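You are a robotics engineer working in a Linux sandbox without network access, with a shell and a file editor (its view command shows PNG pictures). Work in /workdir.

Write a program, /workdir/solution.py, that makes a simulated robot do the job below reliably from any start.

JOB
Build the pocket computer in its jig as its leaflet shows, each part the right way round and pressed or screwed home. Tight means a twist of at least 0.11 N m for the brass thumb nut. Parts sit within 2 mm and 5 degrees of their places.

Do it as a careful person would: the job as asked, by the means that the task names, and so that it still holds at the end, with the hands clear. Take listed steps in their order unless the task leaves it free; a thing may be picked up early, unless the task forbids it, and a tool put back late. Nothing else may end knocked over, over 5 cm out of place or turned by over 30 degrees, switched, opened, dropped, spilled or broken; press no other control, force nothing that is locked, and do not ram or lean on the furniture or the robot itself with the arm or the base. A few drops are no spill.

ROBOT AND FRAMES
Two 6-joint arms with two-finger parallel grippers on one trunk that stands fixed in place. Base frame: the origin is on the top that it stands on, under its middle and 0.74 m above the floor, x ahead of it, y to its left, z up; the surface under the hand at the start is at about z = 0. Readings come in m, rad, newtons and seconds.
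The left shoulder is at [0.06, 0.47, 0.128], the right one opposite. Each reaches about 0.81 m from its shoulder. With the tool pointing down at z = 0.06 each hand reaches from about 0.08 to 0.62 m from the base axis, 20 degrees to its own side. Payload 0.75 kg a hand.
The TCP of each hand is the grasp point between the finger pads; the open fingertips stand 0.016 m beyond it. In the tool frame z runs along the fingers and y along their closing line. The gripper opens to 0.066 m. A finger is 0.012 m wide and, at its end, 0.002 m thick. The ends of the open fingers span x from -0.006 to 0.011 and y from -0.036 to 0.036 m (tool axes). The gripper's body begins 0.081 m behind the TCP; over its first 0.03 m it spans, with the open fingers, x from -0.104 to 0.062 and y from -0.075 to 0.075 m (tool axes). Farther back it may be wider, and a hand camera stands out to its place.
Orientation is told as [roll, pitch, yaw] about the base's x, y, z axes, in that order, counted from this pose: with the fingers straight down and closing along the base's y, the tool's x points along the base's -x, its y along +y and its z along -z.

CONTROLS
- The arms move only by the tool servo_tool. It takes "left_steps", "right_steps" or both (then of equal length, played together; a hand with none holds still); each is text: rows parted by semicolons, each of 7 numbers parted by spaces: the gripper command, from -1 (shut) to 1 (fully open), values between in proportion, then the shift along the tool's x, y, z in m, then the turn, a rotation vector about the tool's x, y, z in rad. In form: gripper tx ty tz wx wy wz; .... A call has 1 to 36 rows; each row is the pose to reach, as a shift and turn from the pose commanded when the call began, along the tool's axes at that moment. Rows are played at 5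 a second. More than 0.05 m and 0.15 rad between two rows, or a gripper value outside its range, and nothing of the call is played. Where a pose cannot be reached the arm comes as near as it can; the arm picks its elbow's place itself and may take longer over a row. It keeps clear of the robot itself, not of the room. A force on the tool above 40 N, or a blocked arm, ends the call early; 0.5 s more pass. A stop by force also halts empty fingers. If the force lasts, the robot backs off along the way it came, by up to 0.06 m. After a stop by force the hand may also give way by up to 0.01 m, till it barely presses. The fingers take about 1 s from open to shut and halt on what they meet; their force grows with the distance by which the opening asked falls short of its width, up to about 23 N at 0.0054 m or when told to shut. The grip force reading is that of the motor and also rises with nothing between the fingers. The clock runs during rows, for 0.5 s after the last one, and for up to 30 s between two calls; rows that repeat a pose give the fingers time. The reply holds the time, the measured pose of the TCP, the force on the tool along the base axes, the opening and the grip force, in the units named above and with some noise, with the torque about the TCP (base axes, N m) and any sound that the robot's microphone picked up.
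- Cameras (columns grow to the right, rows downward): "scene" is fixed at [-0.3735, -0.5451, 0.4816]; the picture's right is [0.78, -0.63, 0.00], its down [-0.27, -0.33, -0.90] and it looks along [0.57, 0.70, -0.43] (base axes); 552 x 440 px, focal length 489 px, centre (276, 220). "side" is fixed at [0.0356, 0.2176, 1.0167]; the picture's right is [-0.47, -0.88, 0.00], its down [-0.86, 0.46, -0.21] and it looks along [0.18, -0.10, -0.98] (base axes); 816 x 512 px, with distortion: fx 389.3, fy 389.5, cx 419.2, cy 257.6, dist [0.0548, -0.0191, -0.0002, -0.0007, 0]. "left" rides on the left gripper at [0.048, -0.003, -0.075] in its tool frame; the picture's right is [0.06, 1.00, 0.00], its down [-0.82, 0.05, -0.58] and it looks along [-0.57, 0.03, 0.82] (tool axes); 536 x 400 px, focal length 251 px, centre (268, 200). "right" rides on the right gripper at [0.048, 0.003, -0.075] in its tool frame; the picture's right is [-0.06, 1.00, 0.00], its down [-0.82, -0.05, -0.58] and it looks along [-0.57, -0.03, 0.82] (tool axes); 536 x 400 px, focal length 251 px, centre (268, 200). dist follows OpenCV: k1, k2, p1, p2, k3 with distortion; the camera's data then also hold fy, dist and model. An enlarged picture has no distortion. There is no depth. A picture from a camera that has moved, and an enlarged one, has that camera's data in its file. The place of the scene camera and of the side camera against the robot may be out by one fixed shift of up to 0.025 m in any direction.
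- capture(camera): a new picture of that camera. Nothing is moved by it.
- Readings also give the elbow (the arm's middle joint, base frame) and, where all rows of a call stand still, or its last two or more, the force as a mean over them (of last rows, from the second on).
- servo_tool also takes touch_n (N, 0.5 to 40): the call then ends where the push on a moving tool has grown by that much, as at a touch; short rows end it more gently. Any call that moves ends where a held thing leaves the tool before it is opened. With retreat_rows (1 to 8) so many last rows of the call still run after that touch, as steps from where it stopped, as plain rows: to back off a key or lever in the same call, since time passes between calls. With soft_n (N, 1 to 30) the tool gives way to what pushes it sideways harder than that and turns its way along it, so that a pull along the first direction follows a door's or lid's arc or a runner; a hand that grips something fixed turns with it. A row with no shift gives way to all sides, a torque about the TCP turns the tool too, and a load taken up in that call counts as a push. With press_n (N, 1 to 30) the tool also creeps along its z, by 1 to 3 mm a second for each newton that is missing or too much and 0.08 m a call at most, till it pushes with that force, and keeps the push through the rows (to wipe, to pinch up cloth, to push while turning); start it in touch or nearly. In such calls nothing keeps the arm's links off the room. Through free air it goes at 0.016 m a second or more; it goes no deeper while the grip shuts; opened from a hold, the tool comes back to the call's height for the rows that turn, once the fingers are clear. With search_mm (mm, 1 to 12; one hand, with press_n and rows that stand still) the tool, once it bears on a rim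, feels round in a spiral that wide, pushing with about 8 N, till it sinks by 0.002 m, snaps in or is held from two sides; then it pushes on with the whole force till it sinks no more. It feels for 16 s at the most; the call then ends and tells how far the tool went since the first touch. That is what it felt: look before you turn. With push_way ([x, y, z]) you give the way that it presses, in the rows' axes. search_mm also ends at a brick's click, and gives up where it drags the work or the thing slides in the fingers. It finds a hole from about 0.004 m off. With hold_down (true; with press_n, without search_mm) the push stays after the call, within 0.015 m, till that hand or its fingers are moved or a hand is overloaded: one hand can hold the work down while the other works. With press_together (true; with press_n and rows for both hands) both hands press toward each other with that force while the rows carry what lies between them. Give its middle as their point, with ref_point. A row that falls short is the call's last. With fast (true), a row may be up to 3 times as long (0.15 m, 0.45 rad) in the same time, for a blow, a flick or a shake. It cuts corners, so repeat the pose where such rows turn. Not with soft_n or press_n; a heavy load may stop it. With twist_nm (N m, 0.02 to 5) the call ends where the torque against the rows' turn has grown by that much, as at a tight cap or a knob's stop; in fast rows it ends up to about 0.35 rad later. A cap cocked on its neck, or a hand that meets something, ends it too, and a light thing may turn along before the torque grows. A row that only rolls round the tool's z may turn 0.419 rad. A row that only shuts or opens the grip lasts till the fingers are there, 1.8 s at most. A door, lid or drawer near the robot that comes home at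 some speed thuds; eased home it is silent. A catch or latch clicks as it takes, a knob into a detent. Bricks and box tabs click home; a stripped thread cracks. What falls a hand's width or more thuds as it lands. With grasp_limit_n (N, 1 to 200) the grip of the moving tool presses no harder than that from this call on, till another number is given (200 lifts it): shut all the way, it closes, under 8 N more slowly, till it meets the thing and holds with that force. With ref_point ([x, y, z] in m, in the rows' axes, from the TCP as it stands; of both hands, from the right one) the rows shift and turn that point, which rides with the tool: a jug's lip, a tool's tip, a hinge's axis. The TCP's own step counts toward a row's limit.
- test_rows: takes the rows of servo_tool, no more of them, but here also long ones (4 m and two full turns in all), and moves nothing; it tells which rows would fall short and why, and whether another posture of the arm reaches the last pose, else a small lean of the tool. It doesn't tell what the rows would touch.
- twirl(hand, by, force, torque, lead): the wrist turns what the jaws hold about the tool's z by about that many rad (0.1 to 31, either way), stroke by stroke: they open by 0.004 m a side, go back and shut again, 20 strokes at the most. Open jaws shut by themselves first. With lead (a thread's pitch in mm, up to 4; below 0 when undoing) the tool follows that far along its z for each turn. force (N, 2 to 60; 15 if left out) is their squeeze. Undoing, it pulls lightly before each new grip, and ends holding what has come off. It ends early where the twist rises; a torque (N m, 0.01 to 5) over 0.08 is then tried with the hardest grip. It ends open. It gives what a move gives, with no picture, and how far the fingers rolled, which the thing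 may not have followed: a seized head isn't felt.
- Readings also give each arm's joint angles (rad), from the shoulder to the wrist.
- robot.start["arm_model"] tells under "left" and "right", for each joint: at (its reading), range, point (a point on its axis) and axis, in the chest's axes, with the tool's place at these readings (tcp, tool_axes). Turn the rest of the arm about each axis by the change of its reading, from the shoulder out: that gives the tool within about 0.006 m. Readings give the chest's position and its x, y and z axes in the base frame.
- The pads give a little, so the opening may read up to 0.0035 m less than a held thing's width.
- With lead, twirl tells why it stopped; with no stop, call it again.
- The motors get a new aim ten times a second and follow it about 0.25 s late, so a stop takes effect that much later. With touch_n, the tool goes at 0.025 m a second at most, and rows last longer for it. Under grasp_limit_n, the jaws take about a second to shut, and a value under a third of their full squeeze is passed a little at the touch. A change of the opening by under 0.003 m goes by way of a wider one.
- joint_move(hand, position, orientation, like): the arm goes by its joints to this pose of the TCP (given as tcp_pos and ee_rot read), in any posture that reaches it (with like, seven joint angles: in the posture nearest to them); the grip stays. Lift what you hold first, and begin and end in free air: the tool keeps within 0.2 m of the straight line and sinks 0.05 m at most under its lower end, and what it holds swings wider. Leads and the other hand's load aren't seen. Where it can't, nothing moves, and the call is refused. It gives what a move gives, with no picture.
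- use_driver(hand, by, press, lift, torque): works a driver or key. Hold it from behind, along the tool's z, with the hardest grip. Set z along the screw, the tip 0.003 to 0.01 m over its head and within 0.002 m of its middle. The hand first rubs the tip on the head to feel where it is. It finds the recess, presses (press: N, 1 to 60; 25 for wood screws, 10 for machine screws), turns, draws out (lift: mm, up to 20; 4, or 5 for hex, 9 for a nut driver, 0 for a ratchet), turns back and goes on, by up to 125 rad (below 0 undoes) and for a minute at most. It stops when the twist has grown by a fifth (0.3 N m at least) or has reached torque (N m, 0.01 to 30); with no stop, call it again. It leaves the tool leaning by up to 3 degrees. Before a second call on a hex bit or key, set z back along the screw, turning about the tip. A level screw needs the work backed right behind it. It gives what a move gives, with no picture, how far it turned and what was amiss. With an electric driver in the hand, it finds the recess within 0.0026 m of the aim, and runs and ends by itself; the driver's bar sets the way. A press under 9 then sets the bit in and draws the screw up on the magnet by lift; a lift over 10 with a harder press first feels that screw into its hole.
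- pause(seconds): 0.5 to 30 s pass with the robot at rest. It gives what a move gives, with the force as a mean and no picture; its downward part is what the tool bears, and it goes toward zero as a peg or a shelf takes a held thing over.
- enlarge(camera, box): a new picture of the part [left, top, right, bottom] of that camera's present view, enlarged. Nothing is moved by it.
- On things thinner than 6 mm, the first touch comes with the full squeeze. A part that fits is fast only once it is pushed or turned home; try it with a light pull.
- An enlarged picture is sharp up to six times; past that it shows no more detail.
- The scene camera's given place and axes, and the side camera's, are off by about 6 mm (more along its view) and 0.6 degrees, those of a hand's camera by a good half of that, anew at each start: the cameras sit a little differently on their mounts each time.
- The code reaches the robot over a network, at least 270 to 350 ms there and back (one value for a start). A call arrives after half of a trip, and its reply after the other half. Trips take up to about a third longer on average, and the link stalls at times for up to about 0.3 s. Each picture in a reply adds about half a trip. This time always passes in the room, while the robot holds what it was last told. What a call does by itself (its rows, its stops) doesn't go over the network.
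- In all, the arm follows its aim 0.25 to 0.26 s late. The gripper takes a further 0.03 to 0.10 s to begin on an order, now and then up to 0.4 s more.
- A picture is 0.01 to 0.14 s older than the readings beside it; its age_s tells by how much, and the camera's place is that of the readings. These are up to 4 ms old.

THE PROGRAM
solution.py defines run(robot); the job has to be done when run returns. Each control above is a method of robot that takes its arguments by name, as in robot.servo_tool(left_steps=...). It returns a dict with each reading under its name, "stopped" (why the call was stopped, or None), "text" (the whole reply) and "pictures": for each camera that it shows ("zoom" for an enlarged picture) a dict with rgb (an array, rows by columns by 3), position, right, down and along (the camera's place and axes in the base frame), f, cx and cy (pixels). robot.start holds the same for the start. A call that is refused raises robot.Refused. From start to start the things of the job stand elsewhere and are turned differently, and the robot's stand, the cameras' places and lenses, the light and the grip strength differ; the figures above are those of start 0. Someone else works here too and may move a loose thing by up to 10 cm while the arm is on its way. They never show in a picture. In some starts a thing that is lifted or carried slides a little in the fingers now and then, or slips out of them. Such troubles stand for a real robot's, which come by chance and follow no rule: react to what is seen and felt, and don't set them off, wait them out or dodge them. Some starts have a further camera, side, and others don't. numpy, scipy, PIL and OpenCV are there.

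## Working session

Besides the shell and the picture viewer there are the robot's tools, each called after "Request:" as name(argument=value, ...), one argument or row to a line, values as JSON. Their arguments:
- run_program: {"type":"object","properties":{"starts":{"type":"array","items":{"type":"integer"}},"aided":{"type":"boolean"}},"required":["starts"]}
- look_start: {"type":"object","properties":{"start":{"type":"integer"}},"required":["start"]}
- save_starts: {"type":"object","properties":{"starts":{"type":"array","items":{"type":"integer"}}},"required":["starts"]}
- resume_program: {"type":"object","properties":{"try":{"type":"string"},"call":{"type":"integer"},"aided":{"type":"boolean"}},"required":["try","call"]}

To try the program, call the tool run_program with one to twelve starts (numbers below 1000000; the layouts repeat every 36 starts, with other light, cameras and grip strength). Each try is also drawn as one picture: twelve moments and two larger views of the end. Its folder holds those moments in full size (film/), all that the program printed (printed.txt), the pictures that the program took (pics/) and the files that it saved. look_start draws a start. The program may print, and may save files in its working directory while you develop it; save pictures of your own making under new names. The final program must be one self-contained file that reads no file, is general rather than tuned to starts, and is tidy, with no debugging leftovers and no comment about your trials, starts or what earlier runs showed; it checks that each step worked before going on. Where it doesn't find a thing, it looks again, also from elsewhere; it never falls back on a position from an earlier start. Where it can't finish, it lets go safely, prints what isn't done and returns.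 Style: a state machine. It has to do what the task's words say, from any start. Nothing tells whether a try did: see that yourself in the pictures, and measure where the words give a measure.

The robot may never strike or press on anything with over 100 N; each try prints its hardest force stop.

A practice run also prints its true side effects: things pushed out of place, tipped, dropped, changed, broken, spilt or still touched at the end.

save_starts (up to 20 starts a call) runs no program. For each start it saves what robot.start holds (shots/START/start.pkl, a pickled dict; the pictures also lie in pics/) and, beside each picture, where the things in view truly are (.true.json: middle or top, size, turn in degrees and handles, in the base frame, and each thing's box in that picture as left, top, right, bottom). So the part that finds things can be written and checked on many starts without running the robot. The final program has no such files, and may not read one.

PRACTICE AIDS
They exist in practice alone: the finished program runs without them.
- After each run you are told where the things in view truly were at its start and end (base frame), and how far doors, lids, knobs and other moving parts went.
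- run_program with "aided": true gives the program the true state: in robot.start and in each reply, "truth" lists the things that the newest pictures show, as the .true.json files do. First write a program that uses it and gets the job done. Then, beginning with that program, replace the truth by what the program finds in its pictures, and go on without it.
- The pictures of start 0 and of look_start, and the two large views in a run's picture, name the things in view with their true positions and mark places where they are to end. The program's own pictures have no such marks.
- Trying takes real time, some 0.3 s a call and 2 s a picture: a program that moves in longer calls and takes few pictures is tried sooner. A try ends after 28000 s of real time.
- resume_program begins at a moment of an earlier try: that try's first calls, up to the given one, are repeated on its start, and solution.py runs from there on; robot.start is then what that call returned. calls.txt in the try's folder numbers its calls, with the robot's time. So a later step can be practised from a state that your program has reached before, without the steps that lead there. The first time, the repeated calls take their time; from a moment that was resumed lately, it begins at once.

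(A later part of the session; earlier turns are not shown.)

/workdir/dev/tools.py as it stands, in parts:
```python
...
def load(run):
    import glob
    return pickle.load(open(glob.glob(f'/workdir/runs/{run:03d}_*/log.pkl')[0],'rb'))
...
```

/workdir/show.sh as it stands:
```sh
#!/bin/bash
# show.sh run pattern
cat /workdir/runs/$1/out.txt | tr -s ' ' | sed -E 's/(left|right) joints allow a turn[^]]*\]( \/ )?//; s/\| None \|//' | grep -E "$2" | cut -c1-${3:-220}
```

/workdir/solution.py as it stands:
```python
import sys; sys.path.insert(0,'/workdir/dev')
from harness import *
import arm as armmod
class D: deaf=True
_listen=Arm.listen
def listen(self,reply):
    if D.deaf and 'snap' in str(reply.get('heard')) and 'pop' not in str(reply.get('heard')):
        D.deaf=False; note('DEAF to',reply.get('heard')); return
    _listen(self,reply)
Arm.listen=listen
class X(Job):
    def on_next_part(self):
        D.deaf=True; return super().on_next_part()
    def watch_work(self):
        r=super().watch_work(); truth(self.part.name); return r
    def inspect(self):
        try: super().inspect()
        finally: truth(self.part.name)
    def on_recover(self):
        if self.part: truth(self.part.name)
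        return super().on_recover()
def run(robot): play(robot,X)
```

Request:
run_program(
  starts=[4032,4037,4043,4050],
  aided=true,
)

```text
start 4032: the program ran to its end; ended at 659 s after 332 calls; force stops 0; side effects: none; picture: runs/030_start4032/film.png
truly, at the start (base frame, m): main board middle [0.314, -0.174, 0.005], turned -98.0 degrees; round speaker middle [0.109, -0.263, 0.006], turned 160.0 degrees; middle frame middle [0.063, 0.25, 0.012], turned -134.0 degrees; processor module middle [0.396, -0.195, 0.004], turned -115.0 degrees; copper heat sink middle [0.122, 0.003, 0.005], turned -98.0 degrees; lithium cell middle [0.375, 0.19, 0.013], turned -90.0 degrees; lithium cell middle [0.426, 0.141, 0.009], turned 124.0 degrees; brass thumb nut middle [0.224, -0.006, 0.006], turned 151.0 degrees; brass thumb nut middle [0.275, -0.012, 0.006], turned -44.0 degrees; screen unit middle [0.392, 0.336, 0.006], turned -105.0 degrees; keyboard unit middle [0.381, -0.019, 0.006], turned 123.0 degrees; back shell middle [0.245, 0.15, 0.023], turned -90.0 degrees; pocket computer leaflet middle [0.572, 0.048, 0.133], turned -92.0 degrees; red banana plug middle [0.175, -0.288, 0.006], turned -1.0 degrees; yellow banana plug middle [0.241, -0.308, 0.006], turned -1.0 degrees; black banana plug middle [0.305, -0.333, 0.006], turned -1.0 degrees
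truly, at the end (base frame, m): main board middle [0.275, 0.149, 0.018], turned -90.0 degrees; round speaker middle [0.109, -0.263, 0.006], turned 160.0 degrees; middle frame middle [0.063, 0.25, 0.012], turned -134.0 degrees; processor module middle [0.272, 0.177, 0.019], turned -90.0 degrees; copper heat sink middle [0.052, 0.035, 0.005], turned -87.0 degrees; lithium cell middle [0.375, 0.19, 0.013], turned -90.0 degrees; lithium cell middle [0.426, 0.141, 0.009], turned 124.0 degrees; brass thumb nut middle [0.224, -0.006, 0.006], turned 151.0 degrees; brass thumb nut middle [0.275, -0.012, 0.006], turned -44.0 degrees; screen unit middle [0.392, 0.336, 0.006], turned -105.0 degrees; keyboard unit middle [0.381, -0.019, 0.006], turned 123.0 degrees; black banana plug middle [0.305, -0.333, 0.006], turned -1.0 degrees; yellow banana plug middle [0.241, -0.308, 0.006], turned -1.0 degrees; green banana plug middle [0.274, -0.478, 0.006], turned -1.0 degrees; red banana plug middle [0.175, -0.288, 0.006], turned -1.0 degrees; blue banana plug middle [0.208, -0.488, 0.006], turned -1.0 degrees
Not done: copper heat sink, round speaker, lithium cell, lithium cell, middle frame, brass thumb nut, brass thumb nut, screen unit, keyboard unit (the right arm fell short of a pose).

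start 4037: the program ran to its end; ended at 1496 s after 857 calls; force stops 0; side effects: none; picture: runs/030_start4037/film.png
truly, at the start (base frame, m): main board middle [0.153, -0.163, 0.005], turned -15.0 degrees; round speaker middle [0.242, -0.248, 0.006], turned 8.0 degrees; middle frame middle [0.169, 0.242, 0.012], turned 95.0 degrees; processor module middle [0.271, -0.167, 0.004], turned -100.0 degrees; copper heat sink middle [0.026, -0.203, 0.005], turned -73.0 degrees; lithium cell middle [0.288, -0.247, 0.009], turned -88.0 degrees; lithium cell middle [0.445, -0.036, 0.009], turned -76.0 degrees; brass thumb nut middle [0.331, -0.161, 0.006], turned -101.0 degrees; brass thumb nut middle [0.197, -0.26, 0.006], turned -19.0 degrees; screen unit middle [0.401, 0.267, 0.006], turned 61.0 degrees; keyboard unit middle [0.372, -0.318, 0.006], turned 106.0 degrees; back shell middle [0.245, 0.0, 0.023], turned -90.0 degrees; black banana plug middle [0.305, -0.483, 0.006], turned -1.0 degrees; yellow banana plug middle [0.241, -0.458, 0.006], turned -1.0 degrees; pocket computer leaflet middle [0.557, -0.08, 0.133], turned -85.0 degrees; red banana plug middle [0.175, -0.438, 0.006], turned -1.0 degrees
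truly, at the end (base frame, m): main board middle [0.275, 0.001, 0.018], turned -90.0 degrees; round speaker middle [0.272, -0.029, 0.021], turned -81.0 degrees; middle frame middle [0.245, 0.0, 0.02], turned -90.0 degrees; processor module middle [0.272, 0.029, 0.019], turned -90.0 degrees; copper heat sink middle [0.272, 0.029, 0.026], turned -180.0 degrees; lithium cell middle [0.212, 0.028, 0.02], turned -89.0 degrees; lithium cell middle [0.212, -0.028, 0.02], turned -90.0 degrees; brass thumb nut middle [0.245, -0.048, 0.037], turned 144.0 degrees; brass thumb nut middle [0.245, 0.062, 0.037], turned 168.0 degrees; screen unit middle [0.281, 0.0, 0.034], turned -90.0 degrees; keyboard unit middle [0.209, 0.0, 0.034], turned -90.0 degrees; yellow banana plug middle [0.241, -0.458, 0.006], turned -1.0 degrees; red banana plug middle [0.175, -0.438, 0.006], turned -1.0 degrees; black banana plug middle [0.305, -0.483, 0.006], turned -1.0 degrees; scorched board middle [0.25, 0.605, 0.008], turned -97.0 degrees; green banana plug middle [0.274, -0.628, 0.006], turned -1.0 degrees
All parts are built in.

start 4043: the program ran to its end; ended at 1800 s after 1016 calls; force stops 0; side effects: none; picture: runs/030_start4043/film.png
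truly, at the start (base frame, m): main board middle [0.06, -0.175, 0.005], turned 148.0 degrees; round speaker middle [0.177, -0.212, 0.006], turned -57.0 degrees; middle frame middle [0.196, 0.238, 0.012], turned -157.0 degrees; processor module middle [0.212, -0.331, 0.004], turned 85.0 degrees; copper heat sink middle [0.089, -0.266, 0.005], turned 69.0 degrees; lithium cell middle [0.395, 0.113, 0.009], turned -17.0 degrees; lithium cell middle [0.427, 0.041, 0.009], turned -125.0 degrees; brass thumb nut middle [0.42, -0.104, 0.006], turned 109.0 degrees; brass thumb nut middle [0.263, -0.338, 0.006], turned -153.0 degrees; screen unit middle [0.383, 0.229, 0.006], turned -72.0 degrees; keyboard unit middle [0.378, -0.23, 0.006], turned 96.0 degrees; back shell middle [0.245, 0.0, 0.023], turned -90.0 degrees; pocket computer leaflet middle [0.574, 0.012, 0.133], turned -92.0 degrees; yellow banana plug middle [0.241, -0.458, 0.006], turned -1.0 degrees; black banana plug middle [0.305, -0.483, 0.006], turned -1.0 degrees; red banana plug middle [0.175, -0.438, 0.006], turned -1.0 degrees
truly, at the end (base frame, m): main board middle [0.275, 0.0, 0.018], turned -90.0 degrees; round speaker middle [0.272, -0.031, 0.021], turned -151.0 degrees; middle frame middle [0.246, -0.001, 0.02], turned -90.0 degrees; processor module middle [0.272, 0.028, 0.019], turned -90.0 degrees; copper heat sink middle [0.272, 0.028, 0.026], turned -90.0 degrees; lithium cell middle [0.212, -0.028, 0.02], turned -90.0 degrees; lithium cell middle [0.212, 0.028, 0.02], turned -90.0 degrees; brass thumb nut middle [0.245, -0.048, 0.037], turned 83.0 degrees; screen unit middle [0.282, -0.001, 0.034], turned -90.0 degrees; keyboard unit middle [0.209, -0.001, 0.034], turned -90.0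 degrees; yellow banana plug middle [0.241, -0.458, 0.006], turned -1.0 degrees; red banana plug middle [0.175, -0.438, 0.006], turned -1.0 degrees; black banana plug middle [0.305, -0.483, 0.006], turned -1.0 degrees; scorched board middle [0.25, 0.605, 0.008], turned -97.0 degrees; green banana plug middle [0.274, -0.628, 0.006], turned -1.0 degrees; blue banana plug middle [0.208, -0.638, 0.006], turned -1.0 degrees
All parts are built in.

start 4050: the program ran to its end; ended at 1610 s after 879 calls; force stops 0; side effects: none; picture: runs/030_start4050/film.png
truly, at the start (base frame, m): main board middle [0.163, -0.215, 0.005], turned -92.0 degrees; round speaker middle [0.145, -0.371, 0.006], turned 125.0 degrees; middle frame middle [0.082, 0.23, 0.012], turned 0.0 degrees; processor module middle [0.254, -0.332, 0.004], turned -41.0 degrees; copper heat sink middle [0.36, -0.307, 0.005], turned -173.0 degrees; lithium cell middle [0.43, -0.018, 0.009], turned -118.0 degrees; lithium cell middle [0.375, 0.0, 0.013], turned -92.0 degrees; brass thumb nut middle [0.129, -0.084, 0.006], turned 117.0 degrees; brass thumb nut middle [0.103, -0.182, 0.006], turned 28.0 degrees; screen unit middle [0.328, 0.254, 0.006], turned -107.0 degrees; keyboard unit middle [0.338, -0.194, 0.006], turned 45.0 degrees; back shell middle [0.245, 0.0, 0.023], turned -90.0 degrees; pocket computer leaflet middle [0.563, -0.057, 0.133], turned -90.0 degrees; yellow banana plug middle [0.241, -0.458, 0.006], turned -1.0 degrees; black banana plug middle [0.305, -0.483, 0.006], turned -1.0 degrees; red banana plug middle [0.175, -0.438, 0.006], turned -1.0 degrees
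truly, at the end (base frame, m): main board middle [0.275, 0.0, 0.018], turned -90.0 degrees; round speaker middle [0.272, -0.029, 0.021], turned -102.0 degrees; middle frame middle [0.245, 0.0, 0.02], turned -90.0 degrees; processor module middle [0.272, 0.028, 0.019], turned -90.0 degrees; copper heat sink middle [0.272, 0.028, 0.026], turned 90.0 degrees; lithium cell middle [0.212, -0.028, 0.02], turned -90.0 degrees; lithium cell middle [0.212, 0.028, 0.02], turned -90.0 degrees; brass thumb nut middle [0.245, -0.048, 0.037], turned -4.0 degrees; brass thumb nut middle [0.245, 0.062, 0.037], turned -152.0 degrees; screen unit middle [0.281, 0.0, 0.034], turned -90.0 degrees; keyboard unit middle [0.209, 0.0, 0.034], turned -90.0 degrees; yellow banana plug middle [0.241, -0.458, 0.006], turned -1.0 degrees; red banana plug middle [0.175, -0.438, 0.006], turned -1.0 degrees; black banana plug middle [0.305, -0.483, 0.006], turned -1.0 degrees; scorched board middle [0.25, 0.605, 0.008], turned -97.0 degrees; green banana plug middle [0.274, -0.628, 0.006], turned -1.0 degrees
All parts are built in.
```

```bash
cd /workdir; ./show.sh 030_start4032 '.' 200 | awk '/STATE State.PLAN copper/{f=1} f{print; n++} n>110{exit}'
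```

```text
#203 STATE State.PLAN copper heat sink 
#203 plan left 0 0.00 False [126.7 5.47 -0.23] [274.78 180.66 21. ] 
#205 jig [0.00 s0.95 n764 l0.00 v0.00 f0.0] [ 0.64 -0.5 -0.28 -0.14 0.27 -0.13] o068
#205 base main board [0.00 s0.98 n319 l0.00 v0.00 f0.0] [-0.04 0.12 0. -0. -0. -0.08] o069
#205 STATE State.TAKE copper heat sink 
#207 follow copper heat sink [0.77 s0.63 n139 l0.95 v1.00 f1.0] [-0.43 -1.4 -0.14 0.03 0.07 0.22] o070
#209 follow copper heat sink [0.00 s0.00 n228 l0.11 v1.00 f1.0] [-0. -0.01 -0. -0. 0. -0. ] o071
#209 SETBACK the copper heat sink is not where it was 
#209 STATE State.RECOVER copper heat sink 
#209 truth [('eat sink', [0.052, 0.035, 0.005], [0.0, 0.01], -87.0, 0)] 
#213 STATE State.FIND copper heat sink 
#215 discover copper heat sink [0.65 s0.58 n31 l0.72 v0.44 f1.0] [57.09 32.93 -0.08] o072
#215 STATE State.PLAN copper heat sink 
#215 plan left 10 4.37 False [57.09 32.93 -0.08] [274.94 180.7 21. ] 
#217 jig [0.00 s0.95 n766 l0.00 v0.00 f0.0] [ 0.97 -0.29 -0.49 -0.05 0.33 -0.07] o073
#217 base main board [0.00 s0.94 n304 l0.00 v0.00 f0.0] [ 0.01 0.07 0. -0. -0. -0.07] o074
#217 STATE State.TAKE copper heat sink 
#219 follow copper heat sink [0.77 s0.68 n72 l0.86 v1.00 f1.0] [-0.77 2.34 -0.03 0.03 -0.01 1.61] o075
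#220 SETBACK the left arm fell short of a pose 
#220 STATE State.RECOVER copper heat sink 
#220 truth [('eat sink', [0.052, 0.035, 0.005], [0.0, 0.01], -87.0, 0)] 
#226 STATE State.FIND copper heat sink 
#228 discover copper heat sink [0.75 s0.74 n97 l0.76 v1.00 f1.0] [56.62 35.18 -0.94] o076
#228 STATE State.PLAN copper heat sink 
#228 plan left 10 4.32 False [56.62 35.18 -0.94] [275.04 180.69 21. ] 
#230 jig [0.00 s0.95 n730 l0.00 v0.00 f0.0] [-0.84 -0.3 -0.32 -0.02 0.06 -0.09] o077
#230 base main board [0.00 s0.92 n301 l0.00 v0.00 f0.0] [0.06 0.05 0. 0. 0. 0.03] o078
#230 STATE State.TAKE copper heat sink 
#232 follow copper heat sink [0.74 s0.63 n71 l0.86 v1.00 f1.0] [ 0.3 -0.43 -0.03 0.04 -0. -0.56] o079
#233 SETBACK the left arm fell short of a pose 
#233 STATE State.RECOVER copper heat sink 
#233 truth [('eat sink', [0.052, 0.035, 0.005], [0.0, 0.01], -87.0, 0)] 
#239 STATE State.FIND copper heat sink 
#241 discover copper heat sink [0.79 s0.80 n89 l0.78 v1.00 f1.0] [56.64 35.18 -1.21] o080
#241 STATE State.PLAN copper heat sink 
#241 plan left 10 4.36 False [56.64 35.18 -1.21] [275.08 180.63 21. ] 
#243 jig [0.00 s0.93 n772 l0.00 v0.00 f0.0] [ 0.18 0.22 -0.44 -0.15 0.12 -0.09] o081
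#243 base main board [0.00 s0.91 n363 l0.00 v0.00 f0.0] [-0.02 0.05 0. -0. -0. 0.03] o082
#243 STATE State.TAKE copper heat sink 
#245 follow copper heat sink [0.72 s0.61 n69 l0.86 v1.00 f1.0] [-0.11 -0.47 0.01 0.01 0.02 0.42] o083
#246 SETBACK the left arm fell short of a pose 
#246 STATE State.RECOVER copper heat sink 
#246 truth [('eat sink', [0.052, 0.035, 0.005], [0.0, 0.01], -87.0, 0)] 
#252 STATE State.FIND copper heat sink 
#254 discover copper heat sink [0.75 s0.74 n88 l0.75 v1.00 f1.0] [56.68 35.1 -1.41] o084
#254 STATE State.PLAN copper heat sink 
#254 plan left 10 4.39 False [56.68 35.1 -1.41] [275.11 180.65 21. ] 
#256 jig [0.00 s0.94 n798 l0.00 v0.00 f0.0] [ 0.23 -1.16 -0.57 0.27 0.13 -0.1 ] o085
#256 base main board [0.00 s0.89 n363 l0.00 v0.00 f0.0] [ 0.02 -0.05 -0. 0. -0. -0.03] o086
#256 STATE State.TAKE copper heat sink 
#258 follow copper heat sink [0.78 s0.69 n64 l0.87 v1.00 f1.0] [ 0.23 0.42 0. -0.01 -0. -0.01] o087
#259 SETBACK the left arm fell short of a pose 
#259 STATE State.RECOVER copper heat sink 
#259 truth [('eat sink', [0.052, 0.035, 0.005], [0.0, 0.01], -87.0, 0)] 
#265 STATE State.FIND copper heat sink 
#267 discover copper heat sink [0.77 s0.77 n96 l0.76 v1.00 f1.0] [56.33 35.29 -0.83] o088
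#267 STATE State.PLAN copper heat sink 
#267 plan left 20 5.01 False [56.33 35.29 -0.83] [275.07 180.63 21. ] 
#269 jig [0.00 s0.92 n771 l0.00 v0.00 f0.0] [ 0.03 0.39 -0.82 -0.11 0.16 -0.13] o089
#269 base main board [0.00 s0.89 n249 l0.00 v0.00 f0.0] [-0.02 0.06 0. -0. 0. -0.03] o090
#269 STATE State.TAKE copper heat sink 
#271 follow copper heat sink [0.74 s0.59 n63 l0.94 v1.00 f1.0] [ 0.37 0.15 0.02 0.02 -0.01 0.96] o091
#272 SETBACK the left arm fell short of a pose 
#272 STATE State.RECOVER copper heat sink 
#272 truth [('eat sink', [0.052, 0.035, 0.005], [0.0, 0.01], -87.0, 0)] 
#278 STATE State.FIND copper heat sink 
#280 discover copper heat sink [0.80 s0.83 n87 l0.77 v1.00 f1.0] [56.46 35.22 -1.19] o092
#280 STATE State.PLAN copper heat sink 
#280 plan left 20 4.99 False [56.46 35.22 -1.19] [275.14 180.65 21. ] 
#282 jig [0.00 s0.96 n735 l0.00 v0.00 f0.0] [ 0.92 -0.79 -0.62 0.1 0.32 -0.08] o093
#282 base main board [0.00 s0.93 n300 l0.00 v0.00 f0.0] [ 0.06 0.04 0. 0. -0. 0.01] o094
#282 STATE State.TAKE copper heat sink 
#284 follow copper heat sink [0.77 s0.63 n57 l0.94 v1.00 f1.0] [-0.14 -0.45 0.05 -0.01 -0.04 1.03] o095
#285 SETBACK the left arm fell short of a pose 
#285 STATE State.RECOVER copper heat sink 
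#285 truth [('eat sink', [0.052, 0.035, 0.005], [0.0, 0.01], -87.0, 0)] 
#291 STATE State.FIND copper heat sink 
#293 discover copper heat sink [0.76 s0.76 n93 l0.75 v1.00 f1.0] [56.59 35.21 -0.8 ] o096
#293 STATE State.PLAN copper heat sink 
#293 plan left 20 4.91 False [56.59 35.21 -0.8 ] [275.17 180.6 21. ] 
#295 jig [0.00 s0.94 n722 l0.00 v0.00 f0.0] [ 0.33 -1.05 -0.53 0.29 0.09 -0.11] o097
#295 base main board [0.00 s0.89 n265 l0.00 v0.00 f0.0] [ 0.01 -0.04 0. 0. 0. -0.03] o098
#295 STATE State.TAKE copper heat sink 
#297 follow copper heat sink [0.83 s0.73 n55 l0.95 v1.00 f1.0] [-0.24 0.41 0.02 -0.03 0. 0.57] o099
#298 SETBACK the left arm fell short of a pose 
#298 STATE State.RECOVER copper heat sink 
#298 truth [('eat sink', [0.052, 0.035, 0.005], [0.0, 0.01], -87.0, 0)] 
#304 STATE State.FIND copper heat sink 
#306 discover copper heat sink [0.77 s0.78 n95 l0.76 v1.00 f1.0] [56.61 35.19 -1.39] o100
#306 STATE State.PLAN copper heat sink 
#306 plan left 20 4.91 False [56.61 35.19 -1.39] [275.15 180.59 21. ] 
#308 jig [0.00 s0.97 n739 l0.00 v0.00 f0.0] [-0.74 -0.36 -0.7 0.1 -0.05 -0.1 ] o101
#308 base main board [0.00 s0.98 n307 l0.00 v0.00 f0.0] [-0.02 0.03 -0. -0. 0. 0.06] o102
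#308 STATE State.TAKE copper heat sink 
#310 follow copper heat sink [0.76 s0.61 n56 l0.94 v1.00 f1.0] [ 0.19 -0.02 0. -0.02 0.04 1.4 ] o103
#311 SETBACK the left arm fell short of a pose 
#311 STATE State.RECOVER copper heat sink 
#311 truth [('eat sink', [0.052, 0.035, 0.005], [0.0, 0.01], -87.0, 0)] 
#317 STATE State.FIND copper heat sink 
#319 discover copper heat sink [0.77 s0.78 n91 l0.76 v1.00 f1.0] [56.23 35.17 -0.37] o104
#319 STATE State.PLAN copper heat sink 
#322 plan right -30 6.61 True [56.23 35.17 -0.37] [180. -4. 0.] 
#322 STATE State.TAKE copper heat sink 
#324 follow copper heat sink [0.81 s0.77 n234 l0.85 v0.98 f1.0] [-1.67 -0.84 -0.28 -0.16 0.51 0.21] o105
#325 SETBACK the right arm fell short of a pose 
#325 STATE State.GIVE_UP copper heat sink 
#331 STATE State.FINISH copper heat sink 
#332 END cpu 89.31 
```

```bash
cd /workdir; for s in 4037 4043 4050; do echo == $s; ./show.sh 030_start$s 'UNHEARD|SETBACK|DEAF|INSPECT [a-z]|HEARD pop|END' 170; done
```

```text
== 4037
#85 STATE State.INSPECT main board 
#86 INSPECT main board [0.83 s0.92 n399 l0.75 v0.94 f1.0] [-0.28 0.39 -0.09 -0.3 -0. -0.1 ] 0 o030
#116 DEAF to snap 
#142 UNHEARD 0.25 
#143 INSPECT processor module [0.94 s0.97 n95 l0.92 v1.00 f1.0] [ 0.17 -0.55 -0.31 0.7 -1.13 -0.41] 1 o061
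#143 STATE State.INSPECT processor module 
#144 INSPECT processor module [0.95 s0.98 n95 l0.91 v1.00 f1.0] [ 0.27 -0.57 -0.28 0.66 -1.34 -0.41] 0 o063
#171 DEAF to snap 
#199 UNHEARD 0.41 
#200 INSPECT copper heat sink [0.80 s0.71 n154 l0.91 v1.00 f1.0] [-0.02 0.26 0.05 0.01 -0.17 0.19] 1 o084
#200 STATE State.INSPECT copper heat sink 
#201 INSPECT copper heat sink [0.82 s0.75 n157 l0.90 v1.00 f1.0] [-0.07 0.23 0.13 -0.03 -0.14 0.22] 0 o086
#240 STATE State.INSPECT round speaker 
#241 INSPECT round speaker [0.89 s0.86 n96 l0.91 v1.00 f1.0] [-0.2 0.3 0.09 0.03 0.01 0. ] 0 o106
#272 DEAF to snap 
#297 UNHEARD 0.23 
#298 INSPECT lithium cell [0.98 s0.98 n55 l0.98 v1.00 f1.0] [-0.34 -0.21 0.47 0. -0.03 0.85] 1 o127
#298 STATE State.INSPECT lithium cell 
#299 INSPECT lithium cell [0.99 s1.00 n54 l0.98 v1.00 f1.0] [-0.38 -0.3 0.5 -0. -0.01 0.89] 0 o129
#360 DEAF to snap 
#389 UNHEARD -0.60 
#390 INSPECT lithium cell [0.97 s0.96 n48 l0.98 v1.00 f1.0] [-0.19 -0.28 -0.03 -0. 0.4 0.22] 1 o160
#390 STATE State.INSPECT lithium cell 
#391 INSPECT lithium cell [0.97 s0.96 n49 l0.98 v1.00 f1.0] [-0.26 -0.27 0.06 -0. 0.49 0.19] 0 o162
#421 STATE State.INSPECT middle frame 
#422 INSPECT middle frame [0.92 s0.89 n403 l0.95 v0.46 f1.0] [ 0.63 -0.47 -0.38 0.47 0.16 0.13] 0 o179
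#586 STATE State.INSPECT brass thumb nut 
#587 INSPECT brass thumb nut [0.98 s1.00 n46 l0.97 v1.00 f1.0] [ 0.32 -0.19 0.38 0.01 0.03 0. ] 0 o213
#742 STATE State.INSPECT brass thumb nut 
#743 INSPECT brass thumb nut [0.84 s0.89 n45 l0.79 v1.00 f1.0] [ 0.47 0.19 0.13 -0.03 -0. 0. ] 0 o249
#768 DEAF to snap 
#801 UNHEARD 0.05 
#802 INSPECT screen unit [0.96 s0.96 n299 l0.96 v0.66 f1.0] [ 0.08 0.37 -0.36 0.21 -0.11 0.1 ] 1 o274
#802 STATE State.INSPECT screen unit 
#803 INSPECT screen unit [0.96 s0.97 n300 l0.95 v0.66 f1.0] [ 0.02 0.38 -0.35 0.13 -0.13 0.09] 0 o276
#825 DEAF to snap 
#854 UNHEARD 1.12 
#855 INSPECT keyboard unit [0.93 s0.91 n606 l0.96 v0.58 f1.0] [-0.12 -0.25 0.01 0.51 -0.01 0.03] 1 o298
#855 STATE State.INSPECT keyboard unit 
#856 INSPECT keyboard unit [0.93 s0.90 n603 l0.96 v0.58 f1.0] [-0.07 -0.27 0.01 0.59 0.03 0.04] 0 o300
#857 END cpu 129.37 
== 4043
#87 STATE State.INSPECT main board 
#88 INSPECT main board [0.87 s0.95 n344 l0.79 v0.86 f1.0] [ 0.46 -0.25 -0.43 -0.16 -0.51 0.07] 0 o028
#119 DEAF to snap 
#147 UNHEARD 0.16 
#148 INSPECT processor module [0.97 s1.00 n101 l0.94 v1.00 f1.0] [-0.07 0.1 -0.65 0.91 -1.11 0.34] 1 o058
#148 STATE State.INSPECT processor module 
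#149 INSPECT processor module [0.96 s0.98 n100 l0.95 v1.00 f1.0] [ 0.01 0.11 -0.73 0.72 -1.26 0.4 ] 0 o060
#180 DEAF to snap 
#182 HEARD pop 
#235 UNHEARD -0.25 
#236 INSPECT copper heat sink [0.71 s0.55 n168 l0.92 v1.00 f1.0] [-0.23 0.58 0.13 0.05 -0.09 -0.43] 2 o097
#246 STATE State.INSPECT copper heat sink 
#247 INSPECT copper heat sink [0.84 s0.76 n167 l0.92 v1.00 f1.0] [ 0.01 0.3 0.68 0.15 -0.02 0.03] 0 o101
#253 SETBACK the round speaker is not where it was 
#295 STATE State.INSPECT round speaker 
#296 INSPECT round speaker [0.96 s0.98 n100 l0.93 v1.00 f1.0] [0.94 0.25 0.19 0.02 0.01 0. ] 0 o125
#331 DEAF to snap 
#362 UNHEARD 0.09 
#363 INSPECT lithium cell [0.97 s0.96 n57 l0.97 v1.00 f1.0] [-0.33 -0.16 -0.17 0. -0.31 0.36] 1 o152
#363 STATE State.INSPECT lithium cell 
#364 INSPECT lithium cell [0.98 s0.98 n58 l0.98 v1.00 f1.0] [-0.35 -0.15 -0.17 -0. -0.2 0.38] 0 o154
#413 DEAF to snap 
#443 UNHEARD 0.57 
#444 INSPECT lithium cell [0.98 s0.97 n63 l0.98 v1.00 f1.0] [-0.26 0.02 0.01 0. 0.3 0.42] 1 o181
#444 STATE State.INSPECT lithium cell 
#445 INSPECT lithium cell [0.97 s0.96 n56 l0.98 v1.00 f1.0] [-0.21 -0.1 0.21 0. 0.21 0.26] 0 o183
#488 STATE State.INSPECT middle frame 
#489 INSPECT middle frame [0.91 s0.83 n465 l0.98 v0.40 f1.0] [ 0.18 0.72 -0.37 0.11 -0.24 -0. ] 0 o212
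#667 STATE State.INSPECT brass thumb nut 
#668 INSPECT brass thumb nut [0.89 s0.83 n48 l0.96 v1.00 f1.0] [-0.41 0.11 0.53 0.02 0.04 0. ] 0 o248
#843 STATE State.INSPECT brass thumb nut 
#844 INSPECT brass thumb nut [0.86 s0.90 n49 l0.82 v1.00 f1.0] [-0.28 0.51 0.27 -0.05 0.02 0. ] 0 o282
#885 DEAF to snap 
#911 UNHEARD 1.73 
#911 SETBACK the catch of the screen unit does not shut 
#935 UNHEARD 1.21 
#935 SETBACK the catch of the screen unit does not shut 
#957 UNHEARD 0.86 
#958 INSPECT screen unit [0.97 s0.98 n323 l0.96 v0.59 f1.0] [ 0.3 0.33 0.18 0.36 0.07 -0.26] 1 o324
#958 STATE State.INSPECT screen unit 
#959 INSPECT screen unit [0.97 s0.99 n320 l0.96 v0.59 f1.0] [ 0.43 0.34 0.2 0.45 0.12 -0.26] 0 o326
#985 DEAF to snap 
#1013 UNHEARD 0.87 
#1014 INSPECT keyboard unit [0.95 s0.92 n710 l0.98 v0.52 f1.0] [ 0.25 -0.48 0.42 0.13 0.23 0.25] 1 o349
#1014 STATE State.INSPECT keyboard unit 
#1015 INSPECT keyboard unit [0.95 s0.92 n708 l0.98 v0.53 f1.0] [ 0.27 -0.48 0.41 0.14 0.21 0.24] 0 o351
#1016 END cpu 167.32 
== 4050
#85 STATE State.INSPECT main board 
#86 INSPECT main board [0.85 s0.92 n365 l0.79 v0.92 f1.0] [-0.49 0.28 -0.18 -0.16 0.04 -0.1 ] 0 o030
#113 DEAF to snap 
#139 UNHEARD -0.05 
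#140 INSPECT processor module [0.94 s0.94 n118 l0.94 v1.00 f1.0] [ 0.29 -0.2 -0.47 0.94 -0.31 0.03] 1 o057
#140 STATE State.INSPECT processor module 
#141 INSPECT processor module [0.94 s0.94 n118 l0.95 v1.00 f1.0] [ 0.29 -0.16 -0.57 1. -0.31 0. ] 0 o059
#155 SETBACK stopped in row 7 (right hand): the held thing left the tool; the commanded pose is now the measured one 
#191 DEAF to snap 
#220 UNHEARD 0.17 
#221 INSPECT copper heat sink [0.88 s0.83 n163 l0.93 v1.00 f1.0] [-0.05 0.03 -0.19 -0. -0.13 -0.54] 1 o091
#221 STATE State.INSPECT copper heat sink 
#222 INSPECT copper heat sink [0.84 s0.77 n160 l0.92 v1.00 f1.0] [ 0.03 0.05 -0.24 0.02 -0.11 -0.69] 0 o093
#260 STATE State.INSPECT round speaker 
#261 INSPECT round speaker [0.92 s0.86 n88 l0.98 v1.00 f1.0] [-0.38 -0.34 -0.2 0. 0.01 0. ] 0 o110
#292 DEAF to snap 
#323 UNHEARD -0.15 
#324 INSPECT lithium cell [0.96 s0.95 n57 l0.98 v1.00 f1.0] [-0.53 -0.17 -0.07 0. 0.3 0.48] 1 o133
#324 STATE State.INSPECT lithium cell 
#325 INSPECT lithium cell [0.98 s0.98 n55 l0.98 v1.00 f1.0] [-0.49 -0.17 -0.04 0. 0.31 0.53] 0 o135
#329 SETBACK the lithium cell is not where it was 
#361 DEAF to snap 
#392 UNHEARD -0.70 
#393 INSPECT lithium cell [0.97 s0.96 n56 l0.98 v1.00 f1.0] [-0.19 -0.02 0.22 0. 0.22 0.16] 1 o160
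#393 STATE State.INSPECT lithium cell 
#394 INSPECT lithium cell [0.96 s0.95 n57 l0.98 v1.00 f1.0] [-0.17 0.02 0.28 0. 0.17 0.13] 0 o162
#430 STATE State.INSPECT middle frame 
#431 INSPECT middle frame [0.92 s0.88 n466 l0.95 v0.53 f1.0] [ 0.47 -0.21 -0.23 0.37 -0. 0.12] 0 o185
#586 STATE State.INSPECT brass thumb nut 
#587 INSPECT brass thumb nut [0.93 s0.89 n46 l0.98 v1.00 f1.0] [-0.25 -0.08 0.47 -0.02 -0.01 0. ] 0 o218
#766 STATE State.INSPECT brass thumb nut 
#767 INSPECT brass thumb nut [0.85 s0.91 n44 l0.80 v1.00 f1.0] [ 0.05 0.48 0.2 -0.05 0.02 -0. ] 0 o256
#790 DEAF to snap 
#820 UNHEARD 0.83 
#821 INSPECT screen unit [0.96 s0.98 n303 l0.95 v0.69 f1.0] [ 0.49 0.4 -0.28 -0.16 -0.02 0.04] 1 o280
#821 STATE State.INSPECT screen unit 
#822 INSPECT screen unit [0.96 s0.97 n305 l0.95 v0.69 f1.0] [ 0.6 0.4 -0.35 -0.16 0.08 0.08] 0 o282
#847 DEAF to snap 
#876 UNHEARD 0.20 
#877 INSPECT keyboard unit [0.95 s0.93 n691 l0.98 v0.60 f1.0] [ 0.6 -0.2 -0.25 0.29 0.08 0.01] 1 o305
#877 STATE State.INSPECT keyboard unit 
#878 INSPECT keyboard unit [0.95 s0.93 n683 l0.98 v0.60 f1.0] [ 0.58 -0.21 -0.25 0.28 0.09 0.01] 0 o307
#879 END cpu 140.47 
```

```bash
cd /workdir; cat dev/base.py | head -60; ls runs/030_start4032; python - <<'EOF'
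import pickle,glob
L=pickle.load(open(glob.glob('/workdir/runs/030_start4032/log*')[0],'rb'))
for n in (220,272,325):
    c=L[n]; print(n,c[0],{k:str(v)[-160:] for k,v in c[1].items()}); print(c[2]['text'][-900:]); print()
EOF
```

```text
import numpy as np, cv2, time, pickle
from scipy.spatial.transform import Rotation as Rot
R0=np.diag([-1.,1,-1])
def Rof(e): return Rot.from_euler('xyz',e).as_matrix()@R0
def eof(R): return Rot.from_matrix(R@R0).as_euler('xyz')
def T_(R,p):
    T=np.eye(4);T[:3,:3]=R;T[:3,3]=p;return T
def rv(w): return Rot.from_rotvec(w).as_matrix()
def lg(R): return Rot.from_matrix(R).as_rotvec()
inv=np.linalg.inv
class Log:
    """wraps robot; logs every call (pictures without pixels; they lie in pics/NNN_cam.png)"""
    def __init__(s,robot):
        s.robot=robot; s.log=[('start',{},robot.start)]; s.start=robot.start; s.Refused=robot.Refused; s.tag=None
    def __getattr__(s,n):
        def f(**k):
            try: r=getattr(s.robot,n)(**k)
            except s.Refused as e:
                s.log.append((n,dict(k,tag=s.tag),dict(refused=str(e)))); raise
            c=dict(r); c['pictures']={a:{x:y for x,y in p.items() if x!='rgb'} for a,p in (r.get('pictures') or {}).items()}
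            s.log.append((n,dict(k,tag=s.tag),c)); return r
        return f
    def save(s): pickle.dump(s.log,open('log.pkl','wb'))
calls.txt
ck
film
film.png
log.pkl
out.txt
ov
pics
printed.txt
solution.py
220 servo_tool {'left_steps': '.012369 -0.000040 -0.027935;0.151515 -0.008350 0.006105 0.055247 -0.012369 -0.000040 -0.027935;0.151515 -0.009380 0.002715 0.048030 0.005134 -0.002262 -0.031343', 'tag': 'None'}
time_s: 427.6
left_tcp_pos: [0.0587, 0.0326, 0.0623]
left_ee_rot: [0.0, 0.201, 0.061]
left_force: [0.5, 0.0, 3.3]
left_moment: [0.08, -0.04, 0.0]
left_grip_width: 0.0378
left_grasp_force: 0.0
left_joint angles: [1.484, 0.375, 0.0, 1.635, 0.22, 1.147, 1.45]
left_elbow: [0.0751, 0.3062, 0.3852]
left hand out of reach, approached as far as the arm can: row 2 (row 2: the arm would meet the robot's body; short by 0.011 m and 0.0 rad)
right_tcp_pos: [0.2513, -0.386, 0.1981]
right_ee_rot: [-0.012, 0.055, 0.035]
right_force: [0.3, -0.7, 0.1]
right_moment: [-0.03, 0.03, 0.01]
right_grip_width: 0.066
right_grasp_force: 0.0
right_joint angles: [0.405, -0.457, 0.0, 2.114, 0.009, 1.539, 0.37]
right_elbow: [-0.0131, -0.501, 0.4239]
left joints allow a turn about the tool's z of: [0.349, -1.222]
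chest position: [0.0, -0.0001, 0.1282]
chest axes: [[1.0, 0.0, 0.0], [0.0, 1.0, 0.0], [0.0, 0.0, 1.0]]

272 servo_tool {'left_steps': '-0.005670 0.000156 -0.028321;0.151515 -0.022484 0.003121 0.050335 -0.005670 0.000156 -0.028321;0.151515 -0.018681 0.000124 0.044953 0.007126 -0.002474 -0.020055', 'tag': 'None'}
time_s: 526.5
left_tcp_pos: [0.0579, 0.0333, 0.0609]
left_ee_rot: [-0.005, 0.379, 0.079]
left_force: [0.4, 0.9, 4.9]
left_moment: [0.06, -0.01, 0.03]
left_grip_width: 0.0374
left_grasp_force: 0.0
left_joint angles: [1.407, 0.387, 0.0, 1.655, 0.414, 1.161, 1.306]
left_elbow: [0.0881, 0.304, 0.3831]
left hand out of reach, approached as far as the arm can: row 2 (row 2: the arm would meet the robot's body; short by 0.008 m and 0.0 rad)
right_tcp_pos: [0.2514, -0.386, 0.1981]
right_ee_rot: [-0.013, 0.054, 0.033]
right_force: [0.3, 0.5, 0.1]
right_moment: [0.0, 0.01, 0.0]
right_grip_width: 0.066
right_grasp_force: 0.1
right_joint angles: [0.405, -0.457, 0.0, 2.114, 0.009, 1.539, 0.37]
right_elbow: [-0.0121, -0.501, 0.4241]
left joints allow a turn about the tool's z of: [4.363, -1.745]
chest position: [0.0, -0.0001, 0.1282]
chest axes: [[1.0, 0.0, 0.0], [0.0, 1.0, 0.0], [0.0, 0.0, 1.0]]

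325 servo_tool {'right_steps': '2 -0.012948 0.000386 -0.001387;0.151515 0.027984 0.000596 0.049032 -0.012948 0.000386 -0.001387;0.151515 0.026742 -0.001730 0.041078 0.002324 0.006934 -0.003386', 'tag': 'None'}
me_s: 643.2
left_tcp_pos: [0.2564, 0.3733, 0.2013]
left_ee_rot: [-0.032, 0.014, 0.0]
left_force: [0.7, -0.2, -0.2]
left_moment: [0.03, 0.02, -0.03]
left_grip_width: 0.066
left_grasp_force: 0.0
left_joint angles: [0.426, -0.463, 0.0, 2.107, 0.035, 1.496, 0.424]
left_elbow: [-0.013, 0.5029, 0.423]
right_tcp_pos: [0.0622, 0.0281, 0.058]
right_ee_rot: [0.009, -0.539, -3.037]
right_force: [0.8, 1.8, 5.9]
right_moment: [-0.18, -0.01, -0.02]
right_grip_width: 0.0378
right_grasp_force: 0.3
right_joint angles: [1.37, 0.684, 0.0, 1.203, 0.511, 1.457, -1.991]
right_elbow: [0.1071, -0.2387, 0.323]
right hand out of reach, approached as far as the arm can: row 2 (row 2: the arm would meet the robot's body; short by 0.004 m and 0.0 rad)
right joints allow a turn about the tool's z of: [5.061, -1.047]
chest position: [0.0, -0.0001, 0.1282]
chest axes: [[1.0, 0.0, 0.0], [0.0, 1.0, 0.0], [0.0, 0.0, 1.0]]
```

```bash
cd /workdir; grep -l test_rows dev/*.py runs/*/solution.py | head; for f in $(grep -l test_rows dev/*.py runs/*/solution.py | head -2); do echo == $f; cat $f; done; ls dev/*.py | tr '\n' ' '
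```

```text
runs/004_start7/solution.py
runs/015_start13/solution.py
runs/017_start32/solution.py
== runs/004_start7/solution.py
import numpy as np, cv2, time, os, sys
from scipy.spatial.transform import Rotation as Rot
R0=np.diag([-1.,1,-1])
def Rof(e): return Rot.from_euler('xyz',e).as_matrix()@R0
def run(robot):
    print(os.getcwd(), sys.version, os.listdir('.'), os.path.exists('/workdir/tab.py'), os.cpu_count())
    print([a for a in dir(robot) if not a.startswith('_')])
    st={'r':robot.start}
    def pose(h): 
        r=st['r']; return np.array(r[h+'_tcp_pos']),Rof(r[h+'_ee_rot'])
    def rel(h,dp,dR,g=1,hold=0,vmax=0.04,**kw):
        p,R=pose(h)
        t=R.T@dp; w=R.T@dR
        n=int(max(1,np.ceil(np.linalg.norm(t)/vmax),np.ceil(np.linalg.norm(w)/0.14)))
        rows=[[g,*(t*k/n),*(w*k/n)] for k in range(1,n+1)]
        rows+=[rows[-1]]*hold
        s=';'.join(' '.join(f'{v:.5f}' for v in r) for r in rows)
        t0=time.time()
        st['r']=r=robot.servo_tool(**{h+'_steps':s},**kw)
        print(f'{time.time()-t0:.1f}s t={r["time_s"]}',h,r[h+'_tcp_pos'],r[h+'_ee_rot'],r[h+'_force'],r[h+'_moment'],r[h+'_joint angles'],r['stopped'],list(r.get('pictures',{})))
    def goto(h,P,e,**kw):
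        p,R=pose(h)
        rel(h,np.array(P)-p,Rot.from_matrix(Rof(e)@R.T).as_rotvec(),**kw)
    goto('left',[0.3,0.2,0.2],[0,0,0])
    print(st['r']['text']); print({k:v for k,v in st['r'].items() if k not in('text','pictures')})
    goto('left',[0.245,0.0,0.12],[0,0,-1.57])
    for i in range(4): goto('left',[0.245,0.0,0.12],[0,0,-1.57])
    t0=time.time(); r=robot.capture(camera='left'); print(time.time()-t0, r['text'],list(r))
    z=np.zeros(3)
    for ax in range(3):
        for sg in (1,-1):
            print('axis',ax,sg)
            for i in range(6):
                d=np.zeros(3); d[ax]=sg*0.001
                rel('left',d,z)
    print(robot.test_rows(left_steps='1 0.5 0 0 0 0 0')['text'])
    print(robot.pause(seconds=1)['text'])
== runs/015_start13/solution.py
import sys; sys.path.insert(0,'/workdir/dev')
from harness import *
def bodymap(B,count):
    rng=np.random.default_rng(1); out=[]
    a=B.arms[1]; B.arm=a; B.travel(a,a.solve(upright(0.22,-0.3,0.16))); c=a.commanded()
    while len(out)<count:
        r=rng.uniform(.10,.18); az=rng.uniform(20,110)*DEG; p=a.chain.points[0,:2]+r*np.array([math.cos(az),math.sin(az)])
        h=Hold(0,rng.uniform(0,360),28,rng.choice([0,0,10,-10,20,-20,30,-30]),FINGERTIP)
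        tool=flat_pose(*p,rng.choice([0,.005,.07]))@h.tool; q=a.solve(tool)
        if q is None or abs(q[5])>2.8: continue
        up=a.solve(flat_pose(.06*math.cos(az),.06*math.sin(az),.02)@tool)
        if up is None or abs(up[5])>2.9: continue
        Q=list(np.linspace(a.posture,up,9)[1:])+list(np.linspace(up,q,5)[1:])
        rows=';'.join(' '.join(f'{v:.5f}' for v in (1,*pose_step(inv(c)@a.chain.forward(k)[0]))) for k in Q)
        try: t=H.robot.robot.test_rows(right_steps=rows)['text']
        except H.robot.Refused as e: t='refused '+str(e)
        out.append((Q,t))
    pickle.dump(out,open('bodymap.pkl','wb'))
class X(Job):
    def watch_work(self):
        r=super().watch_work(); truth(self.part.name); return r
    def inspect(self):
        try: super().inspect()
        finally: truth(self.part.name)
    def on_finish(self):
        super().on_finish(); bodymap(self,400); return State.DONE
    def screw(self):
        a=self.arm; self.part.place=self.seat_of(self.part); first=self.part is self.parts[7]
        def roll(t,tag):
            try: a.roll(t)
            except Setback as e:
                note('stop',e); a.set_opening(.025); a.commanded(); return False
            note(tag,t,'lag',1e3*(t-a.clockwise*a.posture[5]),a); truth(self.part.name); return True
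        if not first:
            for k in range(9):
                self.regrip(5)
                if not all(roll(t,f'light{k}') for t in (0,STROKE)): break
        for f in ((8,12,16,200) if first else (200,)):
            self.regrip(f)
            for t in ((.01,.02,.03,.04,.06,.1,.2,.4,.8) if first else (.01,.02,.03,.04,.05,.06,.08,.1,.13,.16,.2,.25,.3,.4,.5,.7,1,1.5,2,3)):
                if not roll(t-STROKE,f'tight{f}'): break
def run(robot): play(robot,X)
dev/arm.py dev/b1.py dev/b2.py dev/b3.py dev/b4.py dev/ba.py dev/base.py dev/bench.py dev/d0.py dev/d1.py dev/d2.py dev/d3.py dev/d4.py dev/d5.py dev/d6.py dev/d7.py dev/d8.py dev/d9.py dev/ds.py dev/e1.py dev/e2.py dev/e3.py dev/e4.py dev/e5.py dev/e6.py dev/e7.py dev/e8.py dev/ed.py dev/finder.py dev/g1.py dev/geom.py dev/handling.py dev/harness.py dev/job.py dev/kin.py dev/l1.py dev/l2.py dev/l3.py dev/l4.py dev/l5.py dev/lg.py dev/m1.py dev/m2.py dev/mc.py dev/mc2.py dev/models.py dev/n1.py dev/n2.py dev/n3.py dev/n4.py dev/n5.py dev/p1.py dev/p2.py dev/parts.py dev/planner.py dev/plot.py dev/pm.py dev/rec.py dev/s1.py dev/s2.py dev/s3.py dev/s4.py dev/s5.py dev/s6.py dev/seeing.py dev/sol_deaf.py dev/sol_exp2.py dev/sol_log.py dev/sol_screwexp.py dev/solids.py dev/t1.py dev/t2.py dev/t3.py dev/t4.py dev/tools.py dev/tr.py dev/vision.py dev/z1.py dev/z10.py dev/z2.py dev/z3.py dev/z4.py dev/z5.py dev/z6.py dev/z7.py dev/z8.py dev/z9.py 
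```

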